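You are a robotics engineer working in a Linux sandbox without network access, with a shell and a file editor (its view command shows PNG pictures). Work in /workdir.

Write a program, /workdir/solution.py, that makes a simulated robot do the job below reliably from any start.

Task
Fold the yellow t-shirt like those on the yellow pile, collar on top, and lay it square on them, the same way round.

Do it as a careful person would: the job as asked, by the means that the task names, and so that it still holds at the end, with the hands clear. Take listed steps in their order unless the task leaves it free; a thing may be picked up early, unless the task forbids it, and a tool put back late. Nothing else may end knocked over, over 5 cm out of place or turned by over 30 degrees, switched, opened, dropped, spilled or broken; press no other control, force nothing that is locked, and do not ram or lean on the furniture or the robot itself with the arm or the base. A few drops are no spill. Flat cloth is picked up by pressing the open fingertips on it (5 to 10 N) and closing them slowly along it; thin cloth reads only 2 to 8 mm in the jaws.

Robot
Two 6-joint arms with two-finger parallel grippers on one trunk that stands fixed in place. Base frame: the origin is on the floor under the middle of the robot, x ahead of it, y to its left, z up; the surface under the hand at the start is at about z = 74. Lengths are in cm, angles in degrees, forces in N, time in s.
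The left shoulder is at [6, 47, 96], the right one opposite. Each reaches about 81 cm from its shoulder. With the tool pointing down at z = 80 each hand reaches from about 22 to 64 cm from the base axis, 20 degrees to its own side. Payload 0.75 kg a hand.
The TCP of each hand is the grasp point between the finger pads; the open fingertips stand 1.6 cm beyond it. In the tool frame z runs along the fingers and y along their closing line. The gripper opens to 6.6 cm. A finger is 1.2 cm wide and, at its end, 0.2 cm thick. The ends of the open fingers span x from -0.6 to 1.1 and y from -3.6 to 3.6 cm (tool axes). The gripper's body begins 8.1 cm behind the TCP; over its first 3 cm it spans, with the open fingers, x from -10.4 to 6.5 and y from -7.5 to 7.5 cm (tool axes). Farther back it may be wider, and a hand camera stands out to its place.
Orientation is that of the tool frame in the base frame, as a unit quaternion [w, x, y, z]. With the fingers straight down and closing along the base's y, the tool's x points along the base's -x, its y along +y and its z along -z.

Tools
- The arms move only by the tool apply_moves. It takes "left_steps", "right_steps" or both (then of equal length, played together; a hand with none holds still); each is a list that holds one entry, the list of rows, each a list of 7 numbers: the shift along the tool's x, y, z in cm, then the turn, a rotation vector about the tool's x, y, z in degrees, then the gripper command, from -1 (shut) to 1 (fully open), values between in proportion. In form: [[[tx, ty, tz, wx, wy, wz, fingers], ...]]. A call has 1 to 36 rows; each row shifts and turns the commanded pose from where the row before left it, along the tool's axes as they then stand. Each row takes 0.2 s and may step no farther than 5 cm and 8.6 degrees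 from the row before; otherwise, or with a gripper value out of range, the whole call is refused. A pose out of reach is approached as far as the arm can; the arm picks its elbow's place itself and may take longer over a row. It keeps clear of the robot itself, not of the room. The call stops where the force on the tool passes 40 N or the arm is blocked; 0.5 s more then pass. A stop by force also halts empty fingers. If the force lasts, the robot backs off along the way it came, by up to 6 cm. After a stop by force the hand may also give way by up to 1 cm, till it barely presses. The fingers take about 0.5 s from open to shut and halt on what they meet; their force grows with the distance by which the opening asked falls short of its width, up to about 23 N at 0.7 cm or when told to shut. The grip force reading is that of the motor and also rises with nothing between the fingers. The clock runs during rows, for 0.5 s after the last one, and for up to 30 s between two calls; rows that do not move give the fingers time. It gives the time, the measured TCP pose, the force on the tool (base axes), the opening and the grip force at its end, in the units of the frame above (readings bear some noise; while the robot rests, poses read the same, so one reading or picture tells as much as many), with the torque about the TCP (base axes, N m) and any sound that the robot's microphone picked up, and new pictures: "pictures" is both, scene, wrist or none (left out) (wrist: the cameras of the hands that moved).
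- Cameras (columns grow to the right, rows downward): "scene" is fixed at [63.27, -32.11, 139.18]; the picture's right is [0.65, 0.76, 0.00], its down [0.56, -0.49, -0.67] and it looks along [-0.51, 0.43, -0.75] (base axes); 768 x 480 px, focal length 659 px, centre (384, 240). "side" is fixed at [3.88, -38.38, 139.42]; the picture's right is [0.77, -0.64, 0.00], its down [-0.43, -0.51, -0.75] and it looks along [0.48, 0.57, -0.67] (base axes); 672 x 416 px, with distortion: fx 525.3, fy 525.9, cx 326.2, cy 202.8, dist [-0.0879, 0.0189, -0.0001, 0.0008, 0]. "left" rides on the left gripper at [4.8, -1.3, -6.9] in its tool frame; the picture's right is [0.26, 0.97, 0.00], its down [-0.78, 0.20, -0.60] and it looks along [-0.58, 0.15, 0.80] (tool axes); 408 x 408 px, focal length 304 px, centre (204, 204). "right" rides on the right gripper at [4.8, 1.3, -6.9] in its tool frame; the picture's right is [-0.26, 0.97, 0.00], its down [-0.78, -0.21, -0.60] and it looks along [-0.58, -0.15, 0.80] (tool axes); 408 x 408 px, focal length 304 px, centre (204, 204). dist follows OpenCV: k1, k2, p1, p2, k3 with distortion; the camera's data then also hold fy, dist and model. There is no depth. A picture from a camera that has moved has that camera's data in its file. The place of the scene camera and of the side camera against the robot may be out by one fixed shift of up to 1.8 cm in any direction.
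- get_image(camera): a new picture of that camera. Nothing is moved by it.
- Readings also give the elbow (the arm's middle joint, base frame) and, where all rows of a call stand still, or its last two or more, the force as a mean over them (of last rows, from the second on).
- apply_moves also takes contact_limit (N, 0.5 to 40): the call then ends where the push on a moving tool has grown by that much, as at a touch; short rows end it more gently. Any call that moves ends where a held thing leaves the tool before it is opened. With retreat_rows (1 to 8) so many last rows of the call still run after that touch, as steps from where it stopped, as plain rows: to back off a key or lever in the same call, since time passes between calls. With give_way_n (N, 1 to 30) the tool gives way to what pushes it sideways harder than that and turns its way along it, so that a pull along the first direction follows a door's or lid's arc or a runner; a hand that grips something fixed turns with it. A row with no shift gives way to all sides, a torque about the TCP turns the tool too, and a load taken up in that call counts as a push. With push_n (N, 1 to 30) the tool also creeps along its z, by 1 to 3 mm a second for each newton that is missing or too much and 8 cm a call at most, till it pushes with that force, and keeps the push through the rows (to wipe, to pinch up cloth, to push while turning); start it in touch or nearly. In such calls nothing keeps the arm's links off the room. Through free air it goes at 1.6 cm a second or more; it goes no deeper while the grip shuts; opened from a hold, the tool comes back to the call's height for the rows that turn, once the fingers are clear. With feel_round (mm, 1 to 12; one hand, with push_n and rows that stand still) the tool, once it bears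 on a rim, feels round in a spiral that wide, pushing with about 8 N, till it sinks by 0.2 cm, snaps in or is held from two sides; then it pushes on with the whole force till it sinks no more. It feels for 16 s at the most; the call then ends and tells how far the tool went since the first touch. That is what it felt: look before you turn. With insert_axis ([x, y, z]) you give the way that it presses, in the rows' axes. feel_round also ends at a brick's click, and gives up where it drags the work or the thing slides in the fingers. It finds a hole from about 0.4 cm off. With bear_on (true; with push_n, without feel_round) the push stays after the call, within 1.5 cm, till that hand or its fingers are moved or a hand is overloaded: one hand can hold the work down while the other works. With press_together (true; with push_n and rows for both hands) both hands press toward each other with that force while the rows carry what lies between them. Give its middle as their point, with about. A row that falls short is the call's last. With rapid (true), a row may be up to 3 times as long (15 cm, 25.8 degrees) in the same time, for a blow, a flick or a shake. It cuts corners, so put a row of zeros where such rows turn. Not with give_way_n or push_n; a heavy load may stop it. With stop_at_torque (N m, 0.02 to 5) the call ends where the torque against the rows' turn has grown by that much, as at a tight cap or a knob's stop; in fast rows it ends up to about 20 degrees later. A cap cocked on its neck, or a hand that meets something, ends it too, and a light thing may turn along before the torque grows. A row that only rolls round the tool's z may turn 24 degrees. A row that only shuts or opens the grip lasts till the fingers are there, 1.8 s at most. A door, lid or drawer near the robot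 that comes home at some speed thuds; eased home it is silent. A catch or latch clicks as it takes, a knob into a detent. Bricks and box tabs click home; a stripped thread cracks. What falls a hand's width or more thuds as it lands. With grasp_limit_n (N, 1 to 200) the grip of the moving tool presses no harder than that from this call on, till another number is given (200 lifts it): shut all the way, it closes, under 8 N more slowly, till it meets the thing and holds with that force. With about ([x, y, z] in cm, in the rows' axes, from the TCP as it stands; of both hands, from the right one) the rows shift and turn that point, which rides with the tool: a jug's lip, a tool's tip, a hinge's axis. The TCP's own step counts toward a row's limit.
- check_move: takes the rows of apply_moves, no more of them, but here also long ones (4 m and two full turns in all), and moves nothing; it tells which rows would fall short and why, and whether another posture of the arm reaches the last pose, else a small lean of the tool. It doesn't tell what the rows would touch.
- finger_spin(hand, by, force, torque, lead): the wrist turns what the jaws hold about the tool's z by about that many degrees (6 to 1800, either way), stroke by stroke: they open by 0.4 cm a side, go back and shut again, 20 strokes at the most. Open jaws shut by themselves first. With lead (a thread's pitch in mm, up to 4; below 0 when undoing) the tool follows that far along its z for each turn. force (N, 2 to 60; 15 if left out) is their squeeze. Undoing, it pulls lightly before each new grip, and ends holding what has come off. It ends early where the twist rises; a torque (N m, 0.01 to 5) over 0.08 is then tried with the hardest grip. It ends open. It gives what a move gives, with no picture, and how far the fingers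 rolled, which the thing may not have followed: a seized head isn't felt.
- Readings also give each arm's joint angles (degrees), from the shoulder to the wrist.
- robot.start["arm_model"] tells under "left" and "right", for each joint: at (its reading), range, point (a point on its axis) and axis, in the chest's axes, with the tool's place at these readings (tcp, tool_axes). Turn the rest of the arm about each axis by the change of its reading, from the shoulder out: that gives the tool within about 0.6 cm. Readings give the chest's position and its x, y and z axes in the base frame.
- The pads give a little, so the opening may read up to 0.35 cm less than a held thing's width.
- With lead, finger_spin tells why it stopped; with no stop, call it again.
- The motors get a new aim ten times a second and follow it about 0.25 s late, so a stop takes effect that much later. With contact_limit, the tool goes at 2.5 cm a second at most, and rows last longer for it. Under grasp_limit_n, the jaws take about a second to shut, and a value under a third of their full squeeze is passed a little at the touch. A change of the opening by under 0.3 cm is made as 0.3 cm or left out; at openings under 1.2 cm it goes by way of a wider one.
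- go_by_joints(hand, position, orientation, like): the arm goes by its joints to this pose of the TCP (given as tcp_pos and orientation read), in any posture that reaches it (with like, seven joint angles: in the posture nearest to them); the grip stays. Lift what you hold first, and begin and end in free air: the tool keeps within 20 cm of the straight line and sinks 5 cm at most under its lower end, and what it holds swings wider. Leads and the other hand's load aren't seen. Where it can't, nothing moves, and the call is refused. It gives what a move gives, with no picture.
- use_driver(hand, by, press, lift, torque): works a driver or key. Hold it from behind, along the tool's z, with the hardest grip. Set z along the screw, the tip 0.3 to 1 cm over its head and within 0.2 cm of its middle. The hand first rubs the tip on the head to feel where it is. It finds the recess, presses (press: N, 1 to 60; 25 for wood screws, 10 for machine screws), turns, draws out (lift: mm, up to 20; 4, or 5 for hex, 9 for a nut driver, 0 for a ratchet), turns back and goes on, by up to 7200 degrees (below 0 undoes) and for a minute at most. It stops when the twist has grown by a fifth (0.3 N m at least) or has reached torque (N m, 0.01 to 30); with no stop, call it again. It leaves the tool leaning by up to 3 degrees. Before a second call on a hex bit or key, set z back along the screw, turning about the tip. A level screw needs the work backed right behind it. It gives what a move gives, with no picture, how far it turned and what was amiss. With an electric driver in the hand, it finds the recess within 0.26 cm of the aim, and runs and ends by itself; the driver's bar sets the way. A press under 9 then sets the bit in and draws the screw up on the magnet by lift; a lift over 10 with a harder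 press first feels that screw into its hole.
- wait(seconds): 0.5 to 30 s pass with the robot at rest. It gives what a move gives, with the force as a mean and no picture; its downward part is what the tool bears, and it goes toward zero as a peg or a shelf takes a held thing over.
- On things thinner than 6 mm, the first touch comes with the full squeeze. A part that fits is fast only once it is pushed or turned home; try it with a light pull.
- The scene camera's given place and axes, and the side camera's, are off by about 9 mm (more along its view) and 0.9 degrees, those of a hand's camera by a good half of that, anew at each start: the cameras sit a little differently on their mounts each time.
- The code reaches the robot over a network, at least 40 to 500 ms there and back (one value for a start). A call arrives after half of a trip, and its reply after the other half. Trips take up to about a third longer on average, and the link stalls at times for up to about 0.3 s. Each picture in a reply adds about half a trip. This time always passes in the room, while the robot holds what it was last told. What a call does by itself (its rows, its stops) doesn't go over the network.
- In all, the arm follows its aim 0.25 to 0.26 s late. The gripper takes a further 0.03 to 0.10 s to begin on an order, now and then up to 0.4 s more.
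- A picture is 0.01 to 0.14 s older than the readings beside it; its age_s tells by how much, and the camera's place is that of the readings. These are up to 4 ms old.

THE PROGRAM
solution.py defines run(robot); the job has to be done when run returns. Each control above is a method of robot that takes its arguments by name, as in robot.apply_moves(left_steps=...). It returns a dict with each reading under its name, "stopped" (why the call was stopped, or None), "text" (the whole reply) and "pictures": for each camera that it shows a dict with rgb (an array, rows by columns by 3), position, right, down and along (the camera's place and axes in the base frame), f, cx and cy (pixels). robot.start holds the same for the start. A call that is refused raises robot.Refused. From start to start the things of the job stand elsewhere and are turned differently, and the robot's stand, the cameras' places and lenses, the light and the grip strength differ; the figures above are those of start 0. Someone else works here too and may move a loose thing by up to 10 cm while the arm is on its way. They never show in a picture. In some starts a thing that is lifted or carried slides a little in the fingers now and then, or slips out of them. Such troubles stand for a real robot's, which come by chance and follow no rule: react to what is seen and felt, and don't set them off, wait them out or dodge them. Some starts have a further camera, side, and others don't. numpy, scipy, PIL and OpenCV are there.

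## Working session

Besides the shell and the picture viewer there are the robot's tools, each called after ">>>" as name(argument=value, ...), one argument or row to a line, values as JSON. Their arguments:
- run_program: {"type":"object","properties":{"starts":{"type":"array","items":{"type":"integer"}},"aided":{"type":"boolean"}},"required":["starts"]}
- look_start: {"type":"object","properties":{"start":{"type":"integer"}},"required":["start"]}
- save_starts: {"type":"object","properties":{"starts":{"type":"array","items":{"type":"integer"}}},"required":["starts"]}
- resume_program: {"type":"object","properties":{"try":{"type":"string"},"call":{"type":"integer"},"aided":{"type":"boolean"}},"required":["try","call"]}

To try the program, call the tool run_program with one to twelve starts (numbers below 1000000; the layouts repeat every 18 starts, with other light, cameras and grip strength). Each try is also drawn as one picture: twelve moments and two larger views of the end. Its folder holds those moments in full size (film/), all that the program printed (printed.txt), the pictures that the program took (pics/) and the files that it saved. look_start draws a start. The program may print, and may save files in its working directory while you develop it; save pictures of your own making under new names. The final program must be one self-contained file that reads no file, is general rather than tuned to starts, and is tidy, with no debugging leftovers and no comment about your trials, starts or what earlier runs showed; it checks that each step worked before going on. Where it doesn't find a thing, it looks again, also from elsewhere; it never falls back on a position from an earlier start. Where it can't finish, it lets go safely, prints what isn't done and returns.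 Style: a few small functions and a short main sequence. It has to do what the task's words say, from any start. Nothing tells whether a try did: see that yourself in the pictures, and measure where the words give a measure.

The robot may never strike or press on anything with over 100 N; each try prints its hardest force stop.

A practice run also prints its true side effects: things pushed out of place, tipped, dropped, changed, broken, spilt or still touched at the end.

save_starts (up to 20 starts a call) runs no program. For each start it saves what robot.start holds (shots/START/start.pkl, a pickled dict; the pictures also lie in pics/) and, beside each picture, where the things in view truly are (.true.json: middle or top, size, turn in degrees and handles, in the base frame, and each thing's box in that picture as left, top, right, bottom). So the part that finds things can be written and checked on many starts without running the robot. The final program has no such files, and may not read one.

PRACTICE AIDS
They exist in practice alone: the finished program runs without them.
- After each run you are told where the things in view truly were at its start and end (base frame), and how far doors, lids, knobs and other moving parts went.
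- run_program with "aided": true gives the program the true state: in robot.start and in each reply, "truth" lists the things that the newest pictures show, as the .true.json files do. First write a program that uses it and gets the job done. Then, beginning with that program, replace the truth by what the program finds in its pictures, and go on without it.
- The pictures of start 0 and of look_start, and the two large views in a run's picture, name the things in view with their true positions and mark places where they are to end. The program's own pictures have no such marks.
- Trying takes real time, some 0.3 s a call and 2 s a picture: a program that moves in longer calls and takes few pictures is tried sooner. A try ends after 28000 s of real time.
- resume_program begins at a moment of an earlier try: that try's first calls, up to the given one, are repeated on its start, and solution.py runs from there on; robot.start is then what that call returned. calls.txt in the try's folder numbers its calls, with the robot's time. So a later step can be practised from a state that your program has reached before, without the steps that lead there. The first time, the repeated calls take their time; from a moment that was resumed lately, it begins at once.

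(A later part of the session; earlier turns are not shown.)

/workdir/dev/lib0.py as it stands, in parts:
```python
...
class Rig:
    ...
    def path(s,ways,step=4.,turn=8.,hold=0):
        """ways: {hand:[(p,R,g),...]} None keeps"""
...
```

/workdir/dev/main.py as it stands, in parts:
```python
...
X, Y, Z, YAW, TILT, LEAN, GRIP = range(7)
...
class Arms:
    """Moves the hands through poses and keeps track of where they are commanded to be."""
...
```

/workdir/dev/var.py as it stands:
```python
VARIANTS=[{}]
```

```bash
cd /workdir && sed -n 660,975p solution.py
```

```text
    def take(self, frame):
        """Pinch the strip on the line, and draw it taut between the hands."""
        spots = self.arms.pinch(self.poses(frame, 0, TABLE + 1, 0, 0.55), 9)
        held = {hand: p + self.arms.aim[hand] - self.arms.trued(hand, p) for hand, p in spots.items()}
        offsets = {hand: frame.local(p[X] + 1j * p[Y]).imag for hand, p in held.items()}
        self.lean += 2 * (self.offsets["left"] - self.offsets["right"] - offsets["left"] + offsets["right"])
        self.offsets = offsets
        self.spread(0.5)

    def follow(self, frame, floor, points, **options):
        self.arms.follow(self.ways(frame, floor, points), **options)

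    def release(self, frame, floor, forward, z, tilt, away):
        self.arms.release(self.ways(frame, floor, [(forward, z + 0.1, tilt, -0.2), (forward + away, z + 3, tilt, -0.2),
                                                   (forward + away, 12, tilt, -0.2)]))


def shove(arms, strip):
    """Slide the strip lengthwise away from the robot. Its drag draws the hands together, so they spread."""
    crest, start = Crest(arms, max(5.8, strip.width / 2 - 2.3), SPLAY), strip.across(19.5)
    shift = NECK_X - 19.5 - start.origin
    shift = shift.real + 1j * np.clip(shift.imag, -2, 2)
    turn = np.clip(-angle(start.direction), -6, 6)
    poses = []
    for t in np.linspace(0, 1, 7):
        poses.append(crest.poses(Frame(start.origin + shift * t, start.direction * unit(turn * t)), 0, TABLE + 0.3, 0, 0))
        crest.spread(0.4 if t == 0 else 0.12)
    slide(arms, {hand: [both[hand] for both in poses] for hand in HANDS}, TABLE + 0.3, 0.5)


def tuck(arms, strip):
    """Lift the strip near its hem till the hem hangs free, and lay it down with the hem beneath."""
    line, crest = strip.across(strip.length - TUCK), Crest(arms, max(5.9, strip.width / 2 - 2.2))
    crest.take(line)
    crest.follow(line, TABLE, [(1, 4, -10), (11, 14, -32)], step=2, hold=1)
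    crest.follow(line, TABLE, [(9, 9.5, -32), (4.5, 5.7, -25), (1, 3.2, -15), (-0.5, 1.8, -5)], step=2, hold=1)
    crest.release(line, TABLE, -0.5, 1.8, -5, -0.7)


def drag_onto(arms, strip, way, pile):
    """Take the strip by its middle, roll that over the tucked end and draw it across the pile, collar trailing.

    The aim lies a little to the left, since the shirt creeps ahead when the pile is pushed back.
    """
    line, crest = strip.across(MIDDLE), Crest(arms, max(5.6, strip.width / 2 - 2.4), SPLAY)
    crest.take(line)
    crest.follow(line, TABLE, [(way * (unit(a).real - 1), 1.5 + way * unit(a).imag, -15) for a in (12, 35, 60)], step=1.6)
    pile = Frame(pile.world(0.85j), pile.direction * unit(-1.5))
    end = LAY_END + max(0, 21 - min(p[X] for p in crest.poses(pile, LAY_END, PILE_TOP).values()))  # clear of the robot
    arms.holding = crest.poses(pile, end, PILE_TOP + 0.9, 14)
    crest.follow(pile, PILE_TOP, [(12, 12.5, -15), (4, 12, -10), (-3, 7, 0)], step=1.6)
    crest.follow(pile, PILE_TOP, [(end, 2.4, 14)], step=1.4, hold=1)
    crest.release(pile, PILE_TOP, end, 2.4, 14, 0)


# ---------------------------------------------------------------- sliding the pile

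class Push:
    """A push of the pile by one of its sides, along the arc from one frame to another. The frames may be arrays."""

    def __init__(self, start, end):
        self.start, self.end = start, end
        self.turn = angle(end.direction / start.direction)
        chord = (end.origin - start.origin) / start.direction / unit(self.turn / 2) + 1e-6
        self.side = unit(90 * np.round(angle(chord) / 90))
        self.chord = chord / self.side
        self.depth = np.where(abs(self.side.imag) > 0.5, PILE_WIDTH, PILE_LENGTH) / 2
        self.room = (PILE_WIDTH + PILE_LENGTH) / 2 - self.depth - 5.5
        self.offset = -(self.depth * self.chord.imag + 120 * np.radians(self.turn)) / np.maximum(self.chord.real, 4)

    def at(self, t):
        """The pile's frame, the fingertips' place and their heading after a share of the push."""
        arc = self.chord * t * np.sinc(self.turn * t / 360) / np.sinc(self.turn / 360) * unit(self.turn * t / 2)
        pile = Frame(self.start.world(arc * self.side), self.start.direction * unit(self.turn * t))
        tips = pile.world(self.side * (1j * np.clip(self.offset, -self.room, self.room) - self.depth))
        return pile, tips, pile.direction * self.side

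    def strain(self, hand, margin=0):
        """How far the push takes a hand too near the robot or too far from its shoulder."""
        strain = 0
        for t in (0, 0.5, 1):
            _, tips, heading = self.at(t)
            outward = tips - 2.5 * heading * (t == 0) - SHOULDER[hand]
            radial = (outward / heading).real / abs(outward)
            faults = (4 * (20.2 + margin + 2.5 * heading.real - outward.real), (abs(outward) + margin - 57 - 3 * radial) / 2,
                      radial * (radial > 0) * (33 - abs(outward)) / 4, outward.imag * SIDE[hand] - 18)
            strain = strain + sum(np.maximum(0, fault) ** 2 for fault in faults)
        return strain

    def cost(self, intrusion, margin=0):
        """How awkward and how unsure the push is. The collar end is soft, and best not pushed on."""
        cost = (6 + (self.chord.real / 27) ** 4 + (self.chord.imag / 1.2) ** 2 + (self.offset / self.room) ** 4
                + (self.turn / 40) ** 4 + 10 * (self.side.real < -0.5) + np.maximum(0, 3 - self.chord.real) ** 2
                + np.minimum(*(self.strain(hand, margin) for hand in HANDS)))
        for pile in (self.at(0.4)[0], self.at(0.7)[0], self.end):
            cost = cost + np.maximum(0, 30.5 - pile.origin.real) ** 2 + np.maximum(0, intrusion(pile)) ** 2
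        return cost

    def way(self, hand, lean, gap):
        """The hand's poses, from a gap before the pile. It leans back as far as the robot and the wall leave room."""
        t = np.r_[0, np.linspace(0, 1, int(abs(self.chord) / 3.2) + 2)]
        _, tips, heading = self.at(t)
        room = min((tips[0].real - 25) / max(heading[0].real, 0.1), (tips[0].imag + 51) / max(heading[0].imag, 0.1)) - 0.5
        tips[0] -= (gap - 0.8 * (room < 0)) * heading[0]
        outward = tips - SHOULDER[hand]
        yaw, lean = angle(heading[0]) + self.turn * t, min(lean, max(4, 2.7 * room))
        yaw -= 360 * np.round((yaw - angle(outward)).mean() / 360)
        if abs(yaw - angle(outward)).max() > 160:
            yaw, lean = yaw - 180 * np.sign((yaw - angle(outward)).mean()), -lean
        return [within_reach(hand, pose(at, TABLE + 0.6, a, lean=lean)) for at, a in zip(tips, yaw)]


def plan_push(pile, goal, slack, intrusion):
    """The first of up to four pushes that bring the pile most surely to the goal, give or take a slight turn."""
    sides, lengths, bends = (a.ravel() for a in np.meshgrid(unit(90 * np.arange(4)), np.arange(3, 32, 2.5),
                                                            np.linspace(-2.4, 2.4, 9)))
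    turns = np.clip(lengths * bends, -45, 45)
    arcs = sides * lengths * unit(turns / 2)
    misses = np.linspace(-slack, slack, 5)
    via, to_go = Frame(np.full(5, goal.origin), goal.direction * unit(misses)), (misses / 8) ** 2
    x, y, azimuth = (a.ravel() for a in np.meshgrid(np.arange(32, 60, 4.5), np.arange(-55, -9, 4.5), np.arange(-40, 41, 10)))
    stages = (Frame(via[:, None].world(arcs).ravel(), (via.direction[:, None] * unit(turns)).ravel()),
              Frame(x + 1j * y, unit(azimuth)), Frame(pile.world(arcs), pile.direction * unit(turns)))

    def totals(start, margin=0):
        push = Push(start, via)
        unsure = ((push.chord.real / 18) ** 2 + (push.turn / (12 + slack)) ** 2) * (via.origin == goal.origin)
        return push.cost(intrusion, margin) + unsure + to_go

    for stage in stages:
        least = totals(stage[:, None], margin=1).min(1)
        best = least.argsort()[:400]
        via = Frame(np.r_[via.origin, stage.origin[best]], np.r_[via.direction, stage.direction[best]])
        to_go = np.r_[to_go, least[best]]
    return Push(pile, via[totals(pile).argmin()])


def push_pile(arms, push, lean):
    """Feel for the table beside the pile, and push the pile with the fingertips held just clear of the table."""
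    hand = min(reversed(HANDS), key=push.strain)
    for gap in tries("the fingers find no room beside the pile", 2):
        way = push.way(hand, lean, 3.3 + 2 * gap)
        arms.hover({hand: way[0]})
        arms.go({hand: [arms.aim[hand]]}, hold=7, push_n=5)
        if arms.aim[hand][Z] < TABLE + 1.5:
            break
        arms.rise([hand])
    table, lift, heading = arms.aim[hand][Z], 1.05, push.at(0.5)[2]
    for p in way:  # fingertips that go away from the shoulder would lock on the table; the others may brush it
        arms.follow({hand: [change(p, z=table + lift)]}, contact_limit=25)
        level = table + np.clip(0.5 + unit(angle((p[X] + 1j * p[Y] - SHOULDER[hand]) / heading)).real, 0.15, 0.85)
        lift = max(0.8, lift + 0.7 * (level - arms.reading(hand, p)[Z]))
    arms.go({hand: [change(arms.aim[hand], -2 * push.at(1)[2], z=table + lift + 1)]})


class Pile:
    """The pile of folded shirts: where it stood, and where it was seen last."""

    def __init__(self, arms, eyes):
        self.arms, self.eyes, self.top = arms, eyes, PILE_TOP
        self.home = self.frame = eyes.first_pile()

    def look(self, guess=None, grips=(1,)):
        self.frame, self.views = self.eyes.pile(guess or self.frame, self.top, grips)

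    def slide(self, goal, slack, arrived, intrusion=lambda pile: -1):
        """Push the pile and look at it, till it has arrived. It is kept from the wall and from overshooting."""
        right = min(self.home.origin.imag - 2.5, SHOULDER["right"].imag + 3)
        left = max(self.frame.origin.imag, goal.origin.imag) + 1
        blocked = False
        for count in tries("the pile does not get to its place", 10):
            if arrived(self.frame, count):
                return
            push = plan_push(self.frame, goal, slack,
                             lambda pile: np.maximum(intrusion(pile), np.maximum(right - pile.origin.imag, pile.origin.imag - left)))
            lean, blocked = 0 if blocked else 13, True
            with self.arms.guard():
                push_pile(self.arms, push, lean)
                blocked = False
            self.look(push.at(0.5 if blocked else 1)[0])

    def cloth(self, z):
        """The yellow cells at a height on and beside the pile, in its frame."""
        cells = [s.cells for s in shapes(self.views, [z]) if abs(s.middle - self.frame.origin) < 45]
        if not cells:
            raise Trouble("the pile is not to be seen")
        return self.frame.local(np.concatenate(cells))


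# ---------------------------------------------------------------- the steps

def turn_crosswise(arms, eyes, pattern):
    """Turn the shirt's collar to the left, so that each hand reaches one end of the side folds."""
    shirt = pattern.frame
    y = shirt.world(pattern.length / 2).imag
    goal = Frame(45.3 + 1j * (y + np.clip(1 - y, -4.5, 4.5) + pattern.length / 2), -1j)
    for _ in tries("the shirt does not turn crosswise"):
        with arms.guard():
            turn_cloth(arms, shirt, goal, (5.5 + 8j, 37 - 8.5j), TABLE - 0.3, 1.5)
        shirt = pattern.locate(eyes.cloth())
        if shirt.near(goal, 5, 10):
            return shirt


def fold_sides(arms, eyes, pattern, shirt):
    """Fold the near side under, then the far one."""
    for count in tries("the near side does not fold under"):
        with arms.guard():
            fold_side(arms, pattern, shirt, -1)
        shape = eyes.cloth()
        shirt = pattern.locate_by_half(shape, shirt)
        if shape.breadth(shirt.direction) < pattern.half_span + 7.8 + 2 * count:
            break
    for _ in tries("the far side does not fold under"):
        with arms.guard():
            fold_side(arms, pattern, shirt, 1)
        shape = eyes.cloth()
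        if shape.breadth(shirt.direction) < PILE_WIDTH + 4.5:
            return Strip(shape.cells, shirt.direction)
        shirt = pattern.locate_by_half(shape, shirt)


def turn_collar_away(arms, eyes, strip):
    goal = Frame(69 + 0j, unit(177))
    for _ in tries("the folded shirt does not turn"):
        with arms.guard():
            turn_cloth(arms, strip.frame, goal, (10 + 0.5j, 36 - 1j), TABLE - 0.05, 0.6)
        strip = Strip(eyes.cloth((-1, 1)).cells, -1 - 1j)
        if strip.frame.near(goal, 7, 15):
            return strip


def make_room(arms, eyes, strip):
    for _ in tries("the folded shirt does not slide out"):
        with arms.guard():
            shove(arms, strip)
        strip = Strip(eyes.cloth((-1, 1)).cells, part=(15, 42))
        if strip.frame.origin.real > NECK_X - 3.5:
            return strip


def tuck_hem(arms, eyes, pattern, strip):
    for _ in tries("the hem does not tuck under"):
        with arms.guard():
            tuck(arms, strip)
        strip = Strip(eyes.cloth((-1, 1)).cells, part=(4, 26))
        if strip.length < pattern.length - 0.7 * TUCK:
            return strip


def fetch_pile(pile, strip):
    """Slide the pile in between the robot and the shirt."""
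    dock = Frame(DOCK_X + 1j * strip.frame.world(strip.length + 10).imag, (-strip.frame.direction) ** 0.5)

    def intrusion(frame):
        edge = [frame.local(strip.frame.world(strip.length - u + 0.5j * v * strip.width))
                for u, v in ((0, -1), (0, 0), (0, 1), (7, 1), (14, 1), (21, 1))]
        overlaps = [np.minimum(PILE_LENGTH / 2 + 2.5 - abs(p.real), PILE_WIDTH / 2 + 5 - abs(p.imag)) for p in edge]
        return np.max(overlaps, 0)

    def arrived(frame, count):
        miss = dock.local(frame.origin)
        return frame.near(dock, 4 + 0.2 * count, 12 + count) and miss.imag > -2 and miss.real > -1.5 - 0.1 * count

    pile.slide(dock, 4, arrived, intrusion)


def lay_on_pile(arms, pile, way):
    """Make the last fold by drawing the strip onto the pile."""
    for _ in tries("the shirt does not get onto the pile"):
        pile.look(grips=(-1, 1))
        cells = pile.cloth(TABLE + 0.6)
        cells = cells[cells.real > PILE_LENGTH / 2 + 3.5]
        if len(cells) == 0 or cells.real.max() < PILE_LENGTH / 2 + MIDDLE + 3:
            raise Trouble("the shirt lies only partly on the pile")
        with arms.guard():
            drag_onto(arms, Strip(pile.frame.world(cells), part=(4, 26)), way, pile.frame)
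        pile.top = PILE_TOP + 1
        pile.look()
        cells = pile.cloth(PILE_TOP - 1)
        if np.percentile(np.maximum(abs(cells.real) - PILE_LENGTH / 2, abs(cells.imag) - PILE_WIDTH / 2), 99.5) < 3:
            return


def put_pile_back(pile):
    def arrived(frame, count):
        distance, turn = abs(frame.origin - pile.home.origin), angle(frame.direction / pile.home.direction)
        return np.hypot(distance, 0.2 * turn) < 2.5 + 0.12 * count

    pile.slide(pile.home, 10, arrived)


def run(robot):
    arms = Arms(robot)
    eyes = Eyes(arms)
    try:
        pattern = eyes.first_look()
        shirt = turn_crosswise(arms, eyes, pattern)
        strip = fold_sides(arms, eyes, pattern, shirt)
        strip = turn_collar_away(arms, eyes, strip)
        strip = make_room(arms, eyes, strip)
        strip = tuck_hem(arms, eyes, pattern, strip)
        pile = Pile(arms, eyes)
        try:
            fetch_pile(pile, strip)
            lay_on_pile(arms, pile, strip.length - MIDDLE)
        finally:
            put_pile_back(pile)
    except (Trouble, ValueError, IndexError) as trouble:  # the latter two from cloth of a shape that fits no model
        arms.let_go()
        print("Not done:", trouble)
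```

```bash
cd /workdir; ls runs/036_start137 runs/036_start137/film; cat runs/036_start137/calls.txt | tail -70 | cut -c1-160
```

```text
runs/036_start137:
calls.txt
film
film.png
pics
printed.txt
solution.py

runs/036_start137/film:
00_0s.png
01_27s.png
02_46s.png
03_70s.png
04_100s.png
05_124s.png
06_165s.png
07_198s.png
08_250s.png
09_310s.png
10_369s.png
11_437s.png
101 265.7 s apply_moves
102 268.5 s apply_moves
103 272.5 s apply_moves
104 274.1 s apply_moves
105 276.4 s apply_moves
106 277.6 s apply_moves
107 279.8 s apply_moves
108 281.8 s apply_moves
109 283.9 s apply_moves
110 286.0 s apply_moves
111 287.0 s apply_moves
112 288.4 s apply_moves
113 291.3 s apply_moves
114 292.6 s apply_moves
115 295.6 s apply_moves
116 298.4 s apply_moves
117 302.5 s apply_moves
118 304.1 s apply_moves
119 306.1 s apply_moves
120 309.8 s apply_moves
121 316.2 s apply_moves
122 319.0 s apply_moves
123 323.4 s apply_moves
124 325.5 s apply_moves
125 329.4 s apply_moves
126 330.4 s apply_moves
127 333.6 s apply_moves
128 337.7 s apply_moves
129 339.2 s apply_moves
130 341.6 s apply_moves
131 342.8 s apply_moves
132 344.9 s apply_moves
133 347.0 s apply_moves
134 349.1 s apply_moves
135 351.2 s apply_moves
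136 353.6 s apply_moves
137 355.7 s apply_moves
138 356.7 s apply_moves
139 358.1 s apply_moves
140 361.7 s apply_moves
141 368.9 s apply_moves
142 370.4 s apply_moves
143 372.8 s apply_moves
144 374.0 s apply_moves
145 376.2 s apply_moves
146 378.1 s apply_moves
147 380.1 s apply_moves
148 382.1 s apply_moves
149 384.2 s apply_moves
150 386.2 s apply_moves
151 388.2 s apply_moves
152 390.1 s apply_moves
153 392.3 s apply_moves
154 394.3 s apply_moves
155 396.2 s apply_moves
156 397.3 s apply_moves
157 398.7 s apply_moves
158 404.7 s apply_moves
159 411.6 s apply_moves
160 413.1 s apply_moves
161 415.6 s apply_moves
162 416.8 s apply_moves
163 418.9 s apply_moves
164 421.1 s apply_moves
165 423.3 s apply_moves
166 425.4 s apply_moves
167 427.5 s apply_moves
168 428.5 s apply_moves
169 430.1 s apply_moves
170 436.7 s apply_moves
```

```bash
cd /workdir && cat dev/mk.sh; wc -l dev/*.py | tail -60; cat dev/debug.py 2>/dev/null | head -150
```

```text
cd /workdir; cat dev/main.py dev/dbg.py dev/var.py > solution.py
     7 dev/fin.py
    16 dev/fold1.py
    33 dev/foldline.py
    21 dev/hems.py
    19 dev/home.py
    42 dev/kin.py
    11 dev/last.py
    26 dev/lat.py
    86 dev/lib.py
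    65 dev/lib0.py
    36 dev/lib1.py
    10 dev/m.py
   971 dev/main.py
   654 dev/main_015.py
   652 dev/main_018.py
   700 dev/main_019.py
   923 dev/main_021.py
   936 dev/main_022.py
   942 dev/main_024.py
   966 dev/main_025.py
   954 dev/main_026.py
   968 dev/main_029.py
   964 dev/main_033.py
   966 dev/main_034.py
   967 dev/main_035.py
   971 dev/main_036.py
    23 dev/mont.py
    16 dev/off.py
    30 dev/ortho.py
    16 dev/p27.py
    10 dev/p28.py
    27 dev/pick.py
    16 dev/pileerr.py
    24 dev/pins.py
    14 dev/pivot.py
    21 dev/plans.py
    35 dev/plansim.py
    23 dev/probe.py
    24 dev/probe30.py
    22 dev/probe31.py
     9 dev/prof.py
    12 dev/pushes.py
    23 dev/replay.py
    17 dev/rides.py
    24 dev/rides2.py
    16 dev/rolled.py
    23 dev/sag.py
    17 dev/score.py
    46 dev/see.py
    13 dev/sheet.py
    16 dev/shift.py
    34 dev/skew.py
    15 dev/spins.py
     8 dev/stages.py
    35 dev/swing.py
     8 dev/take.py
    12 dev/touch.py
     1 dev/var.py
    14 dev/widths.py
 14232 total
```

```bash
cd /workdir && cat dev/dbg.py; cat dev/var.py; cat dev/score.py; cat dev/last.py; cat dev/rolled.py
```

```text
# ================= DEBUG LAYER
import sys, pickle, traceback
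np.set_printoptions(precision=1, suppress=True, linewidth=200)
KEYS={(63.3, -32.1, 139.2): 0, (65.6, -29.2, 135.3): 1, (60.6, -45.7, 122.9): 2, (59.2, 38.2, 129.1): 3, (1.4, -37.3, 138.0): 4, (1.8, 29.3, 142.8): 5, (70.2, 1.2, 140.8): 6, (3.6, 32.7, 144.5): 7, (65.9, 41.5, 122.8): 8, (-10.4, 39.6, 125.4): 9, (3.0, -36.6, 133.7): 10, (66.1, 36.2, 124.5): 11, (65.2, 22.4, 140.3): 12, (27.5, 48.4, 132.5): 13, (-4.5, 45.8, 125.4): 14, (66.5, -8.4, 142.6): 15, (55.2, 42.6, 131.5): 16, (68.5, 11.3, 139.8): 17, (7.2, -40.0, 140.8): 18, (1.4, 34.6, 140.4): 19, (-2.0, 33.8, 134.9): 20, (-12.8, -45.1, 123.6): 21, (71.1, 4.4, 144.5): 22, (34.7, 52.7, 132.5): 23, (6.4, 35.1, 143.0): 24, (-6.3, 36.5, 130.1): 25, (66.8, 16.1, 140.6): 26, (64.0, -15.5, 143.1): 27, (61.7, -20.4, 140.5): 28, (62.0, -32.9, 143.4): 29, (38.0, -46.5, 129.4): 30, (-2.4, 50.6, 121.9): 31, (65.7, 30.2, 134.2): 32, (-10.6, 43.7, 123.8): 33, (2.5, -30.4, 141.9): 34, (-1.4, -30.6, 140.5): 35}
PILES={0:(37.2,-45.5,-57),1:(42.4,-41.2,-121),2:(34.1,-44,-75),3:(44.6,-45.1,-113),4:(57.6,-51.8,-117),5:(38.7,-43.3,-117),6:(50.4,-37.5,-76),7:(46,-45,-71),8:(39.8,-42.4,-120),9:(44.9,-42.2,-114),10:(37.8,-45.2,-109),11:(58.3,-47.7,-89),12:(41.6,-41.2,-82),13:(35.8,-37.7,-58),14:(37.1,-38.7,-88),15:(51.7,-41.6,-113),16:(39,-47.8,-103),17:(36.3,-45,-118)}
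def log(*a):
    with open('log.txt','a') as f: print(*a,file=f)
def joints(h,p):
    M=rotation(p).as_matrix(); w=p[:3]-21.6*M[:,2]-[6,47*SIDE[h],96]; d=np.linalg.norm(w); L1,L2=30.58,30.0
    az=np.arctan2(w[1],w[0]); e=np.array([np.cos(az),np.sin(az),0]); s=np.array([-e[1],e[0],0])
    el=np.arcsin(w[2]/d)+np.arccos(np.clip((L1*L1+d*d-L2*L2)/(2*L1*d),-1,1))
    f=w-L1*(np.cos(el)*e+[0,0,np.sin(el)]); f/=np.linalg.norm(f)
    a,b,c=Rot.from_matrix(np.stack([np.cross(s,f),s,f],1).T@M).as_euler('ZYZ',degrees=True)
    return np.array([-SIDE[h]*np.degrees(az),78.7-np.degrees(el),d,-SIDE[h]*a,b,-SIDE[h]*c,w[0]+6])
class D: n=0; sheet=[]; truth=[]; views=None; calls=0
def caller():
    return '/'.join([f.name for f in traceback.extract_stack() if f.name not in('run','send','go','_send','caller','_run','<module>','follow','views_','main','<lambda>','search','_push','_hover','_pile','_cloth','look','_fitted') and 'solution' in f.filename][-3:])
def _send(s,path,options,old=Arms.send):
    tag=caller(); err=''; D.calls+=1
    for h,ps in path.items():
        J=np.array([joints(h,p) for p in [s.aim[h]]+ps])
        if J[:,2].max()>59.8 or abs(J[:,5]).max()>168 or J[:,4].max()>122 or abs(np.diff(J[:,[3,5]],axis=0)).max()>25 or J[:,1].max()>69 or J[:,6].min()<21.5: log('LIMIT',tag,h,J.min(0),J.max(0))
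    want={h:ps[-1] for h,ps in path.items()}
    try: return old(s,path,options)
    except Trouble as e: err=str(e)[:170]; raise
    finally:
        D.truth=s.reply.get('truth') or D.truth
        sh=re.search(r'\w+ hand out of reach.*',s.reply['text']); err+=sh[0][:200] if sh else ''
        for h in path: log(f"{D.calls:3d} {tag} t={s.reply['time_s']:.0f} {h[0]}",want[h],'off',(s.reading(h,want[h])-want[h])[:6],'F',np.array(s.reply[h+'_contact_force']),'w',s.width(h),err and 'ERR '+err)
        if options.get('pictures')=='both': log('SNAP',D.calls,[(t['neck'],t['own_corners']) if 'neck' in t else (t['centre'][:2],t['yaw']) for t in s.reply.get('truth',[]) if 'shirt' in t['name']])
        if tag.endswith('shut_on') and want[h][GRIP]<-.9: log('PINCH',{h[0]:s.width(h) for h in path})
Arms.send=_send
def top(views,z=74.5,x=(14,86),y=(-64,34),k=5):
    G=np.arange(x[1],x[0],-1/k)[:,None]+1j*np.arange(y[1],y[0],-1/k)[None,:]; out=np.zeros(G.shape+(3,)); W=np.zeros(G.shape)+1e-9
    for v in views:
        p=v.pixel(G,z); c=v.camera()[0]; w=(sample(v.hidden,p)==0)/(abs(G-c[0]-1j*c[1])**2+50**2)**4*1e14
        im=v.picture['rgb'].astype('f'); im=im*190/np.median(im[...,0][v.yellow]) if v.yellow.any() else im
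        out+=cv2.remap(im,p.real.astype('f'),p.imag.astype('f'),cv2.INTER_CUBIC)*w[...,None]; W+=w
    im=np.clip(out/W[...,None],0,255).astype(np.uint8)
    for a in range(20,90,10):
        for b in range(-60,40,10): cv2.circle(im,(int((y[1]-b)*k),int((x[1]-a)*k)),1,(0,0,255),-1)
    return im
def views_(s,*a,old=Eyes.views,**k):
    V=old(s,*a,**k); D.views=V; D.n+=1
    cv2.imwrite(f'L{D.n:02d}.png',top(V,74.5 if 'pile' not in caller()[-5:] or 'first_look' in caller() else 78.7)[:,:,::-1])
    t=[(t['centre'],t['yaw']) if 'yaw' in t else ('neck',t['neck'],'own',t['own_corners'],'cor',t['corners'],'top',t['top_z'],t['lies_open']) for t in D.truth if 'shirt' in t['name']]
    log(f'LOOK {D.n} call {D.calls}',caller(),t); return V
Eyes.views=views_
def _match(views,guess,top,sweep=45,old=match_pile):
    F,sc=old(views,guess,top,sweep); log('PILE',f'{sc:.2f} {F.origin:.1f} {angle(F.direction):.1f}'); return F,sc
match_pile=_match
def _calib(views,old=calibrate):
    r=old(views); log('CALIB',round(r,2),*[v.error for v in views]); return r
calibrate=_calib
def profile(shape,F):
    L=F.local(shape.cells); us=np.arange(3,43,5.5); s=[L.imag[abs(L.real-u)<.5] for u in us]
    log('PROF',f'{F.origin:.1f} {angle(F.direction):.1f} u {L.real.min():.1f} {L.real.max():.1f}','lo',np.array([a.min() if len(a) else 0 for a in s]),'hi',np.array([a.max() if len(a) else 0 for a in s]))
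def wrap(name,fn):
    old=globals()[name]; globals()[name]=lambda *a,**k: fn(old,*a,**k)
def _fitted(s,points,outside,keep=lambda local:slice(None),old=Frame.fitted):
    F=old(s,points,outside,keep); L=F.local(points); mf=np.percentile(abs(outside(L[keep(L)])),80); log('FIT',caller(),f'{F.origin:.1f} {angle(F.direction):.1f} misfit {mf:.2f} from {s.origin:.1f} {angle(s.direction):.1f}'); return F
Frame.fitted=_fitted
def _cloth(s,grips=(1,),old=Eyes.cloth):
    S=old(s,grips); v=np.ptp(S.cells.imag)>np.ptp(S.cells.real)-8; F=Frame(S.middle,-1j if v else -1); L=F.local(S.cells)
    profile(S,Frame(F.world(L.real.min()+1.5),F.direction)); log('BREADTH',round(S.breadth(F.direction),1)); return S
Eyes.cloth=_cloth
def _strip(s,*a,old=Strip.__init__,**k):
    old(s,*a,**k); log('STRIP',f'{s.frame.origin:.1f} {angle(-s.frame.direction):.1f} L {s.length:.1f} w {s.width:.1f}')
Strip.__init__=_strip
def _push(old,arms,p,lean):
    log('PUSH',min(reversed(HANDS),key=p.strain)[0],f'{p.start.origin:.1f} {angle(p.start.direction):.0f} > {p.end.origin:.1f} {angle(p.end.direction):.0f} chord {p.chord:.1f} off {p.offset:.1f} cost {p.cost(lambda p:0):.1f}'); old(arms,p,lean)
wrap('push_pile',_push)
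_print=print
def print(*a,**k):
    _print(*a,**k)
    if 'file' not in k: log('PRINT',*a)
def _hover(s,spots,*a,old=Arms.hover):
    if 'turn' in caller(): log('TURN',{h[0]:p for h,p in spots.items()})
    old(s,spots,*a)
Arms.hover=_hover
_run=run
def run(robot):
    k=KEYS.get(tuple(robot.start['pictures']['scene']['position'].round(1)),-1)
    v=VARIANTS[int(abs(robot.start['pictures']['scene']['position'][0])*100)%len(VARIANTS)]; globals().update(v); log('VARIANT',k,v)
    try: _run(robot)
    except Exception: log('CRASH',traceback.format_exc()[-600:])
VARIANTS=[{}]
# score.py run starts : packet in the frame of the top pile shirt when laid (L) and at the end (E)
import sys,re,numpy as np
for s in sys.argv[2].split(','):
    L=open(f'/workdir/runs/{sys.argv[1]}_start{s}/log.txt').read().split('\n'); rows=[]; after=False; pin=[]; T=None; first=''
    for l in L:
        if l.startswith('PINCH'): pin.append('/'.join(re.findall(r'[\d.]+',l)))
        if 'drag_onto' in l: after=True
        if l.startswith('LOOK') and after:
            n=T=None
            for e in eval(l[l.index('['):]):
                if e[0]=='neck': n=e
                elif e[0][2]>76: T=(complex(*e[0][:2]),e[1]+90)
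            if n and T:
                f=lambda p:(complex(*p[:2])-T[0])/np.exp(1j*np.radians(T[1]))
                c=sorted((f(p) for p in n[5]),key=np.angle)
                first=first or f'laid {f(n[1]):.1f}'.replace('j',''); rows.append((f'neck {f(n[1]):.1f} cor '+' '.join(f'{q:.1f}' for q in c)+f' hem {f(n[3][0]):.0f} {f(n[3][1]):.0f} top {n[7]} {n[8]} @{T[0].imag:.0f}').replace('j',''))
    print(s,' '.join(pin) if len(sys.argv)>3 else '',first,rows[-1] if rows else '')
# last.py run starts [n]: crop of the last right-hand picture (n-th from the end)
import sys,glob,cv2,numpy as np
ims=[]; n=int(sys.argv[3]) if len(sys.argv)>3 else 1
for s in sys.argv[2].split(','):
    f=sorted(glob.glob(f'/workdir/runs/{sys.argv[1]}_start{s}/pics/*right.png'))[-n]; im=cv2.imread(f)
    b,g,r=cv2.GaussianBlur(im,(0,0),2).astype(float).transpose(2,0,1); m=((np.minimum(r,g)-b)/(np.minimum(r,g)+6)>.5)&(r>60)&(g>.6*r)
    k,lab,st,c=cv2.connectedComponentsWithStats(m.astype(np.uint8)); i=1+st[1:,4].argmax(); x,y,w,h=st[i,:4]
    S=1.45; o=cv2.warpAffine(im,np.array([[S,0,158-S*(x+w/2)],[0,S,158-S*(y+h/2)]]),(316,316),flags=cv2.INTER_CUBIC)
    o=np.clip(o*(200/np.median(r[lab==i])),0,255).astype(np.uint8); cv2.putText(o,s,(2,14),0,.55,(0,0,255),2); ims.append(o)
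ims+=[np.zeros_like(ims[0])]*(-len(ims)%6)
cv2.imwrite('/tmp/a.png',np.vstack([np.hstack(ims[i:i+6]) for i in range(0,len(ims),6)]))
# hem corners after the tuck (u from the neck, v left) against where they end up
import re,glob,sys,numpy as np
np.set_printoptions(precision=1,suppress=True,linewidth=200)
def arr(s): return [np.array(x.split(),float) for x in re.findall(r'\[([^\]]*)\]',s)]
C=lambda p:complex(*p[:2]); U=lambda a:np.exp(1j*np.radians(a)); R=[]
for run in sys.argv[1].split(','):
  for f in sorted(glob.glob(f'/workdir/runs/{run}_start*/log.txt'),key=lambda f:int(re.search(r'start(\d+)',f)[1])):
    L=open(f).read().split('\n'); i=[k for k,l in enumerate(L) if 'drag_onto' in l]
    if not i: continue
    def neck(ls): return [n for l in ls if l.startswith('LOOK') for n in eval(l[l.index('['):]) if n[0]=='neck']
    a=neck([l for l in L[:i[0]] if 'tuck_hem' in l])[-1]; b=neck(L[i[0]:])[0]; a0=neck([l for l in L if 'make_room' in l])[-1]
    S=[l for l in L[:i[0]] if l.startswith('STRIP')][-1].split(); d=U(float(S[2])); P=[l for l in L[:i[0]] if l.startswith('PILE')][-1].split()
    g=lambda p,a=a:(lambda q:(-q.real,q.imag))((C(p)-C(a[1]))/d); pin=[arr(l) for l in L[:i[0]] if 'shut_on' in l][-2:]; u=np.mean([g(p[0][:6]+p[1])[0] for p in pin])
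    cs=sorted(g(p) for p in a[5]); e=lambda p:((C(p)-C(b[1]))/U(float(P[3]))).real
    R.append((int(run),int(re.search(r'start(\d+)',f)[1]),*g(a0[3][0],a0),*g(a[3][0]),a[3][0][2],*g(a[3][1]),a[3][1][2],cs[2][0]/2+cs[3][0]/2,a[7],u,float(S[4]),e(b[3][0]),e(b[3][1]),b[7]))
R=np.array(R); print('run start | pre u v | L: u v z | R: u v z | tuckfold top pinch L | end L R top'); print(R[R[:,-3].argsort()])
```

```bash
cd /workdir && python3 dev/last.py 036 137 131 126 128 135 140 && ls runs/036_start137/pics | tail -30
```

```text
Traceback (most recent call last):
  File "/workdir/dev/last.py", line 5, in <module>
    f=sorted(glob.glob(f'/workdir/runs/{sys.argv[1]}_start{s}/pics/*right.png'))[-n]; im=cv2.imread(f)
      ~~~~~~~~~~~~~~~~~~~~~~~~~~~~~~~~~~~~~~~~~~~~~~~~~~~~~~~~~~~~~~~~~~~~~~~~~~^^^^
IndexError: list index out of range
```

```bash
cd /workdir && cat > dev/var.py <<'EOF'
VARIANTS=[{}]
def _send2(s,path,options,old=Arms.send):
    names=[f.name for f in traceback.extract_stack()]
    if 'drag_onto' in names and 'hover' not in names and not ('shut_on' in names and min(p[-1][GRIP] for p in path.values())>-.9):
        options=dict(options,pictures='both')
    return old(s,path,options)
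Arms.send=_send2
EOF
sed -i "s/'_send','caller'/'_send','_send2','caller'/" dev/dbg.py; sh dev/mk.sh; python3 dev/dry2.py 0 2 2>&1 | tail -5; python3 dev/last.py 036 137,131,126,128,135,140
```

```text
== 0 37.2 -45.5 33  32-17/-6(c9)  31-0/2(c6)  30-19/-1(c7)  36-46/27(c8)  4s
== 2 34.1 -44 15  32-15/-4(c8)  31-0/2(c6)  30-16/-2(c6)  34-44/16(c7)  4s|
```

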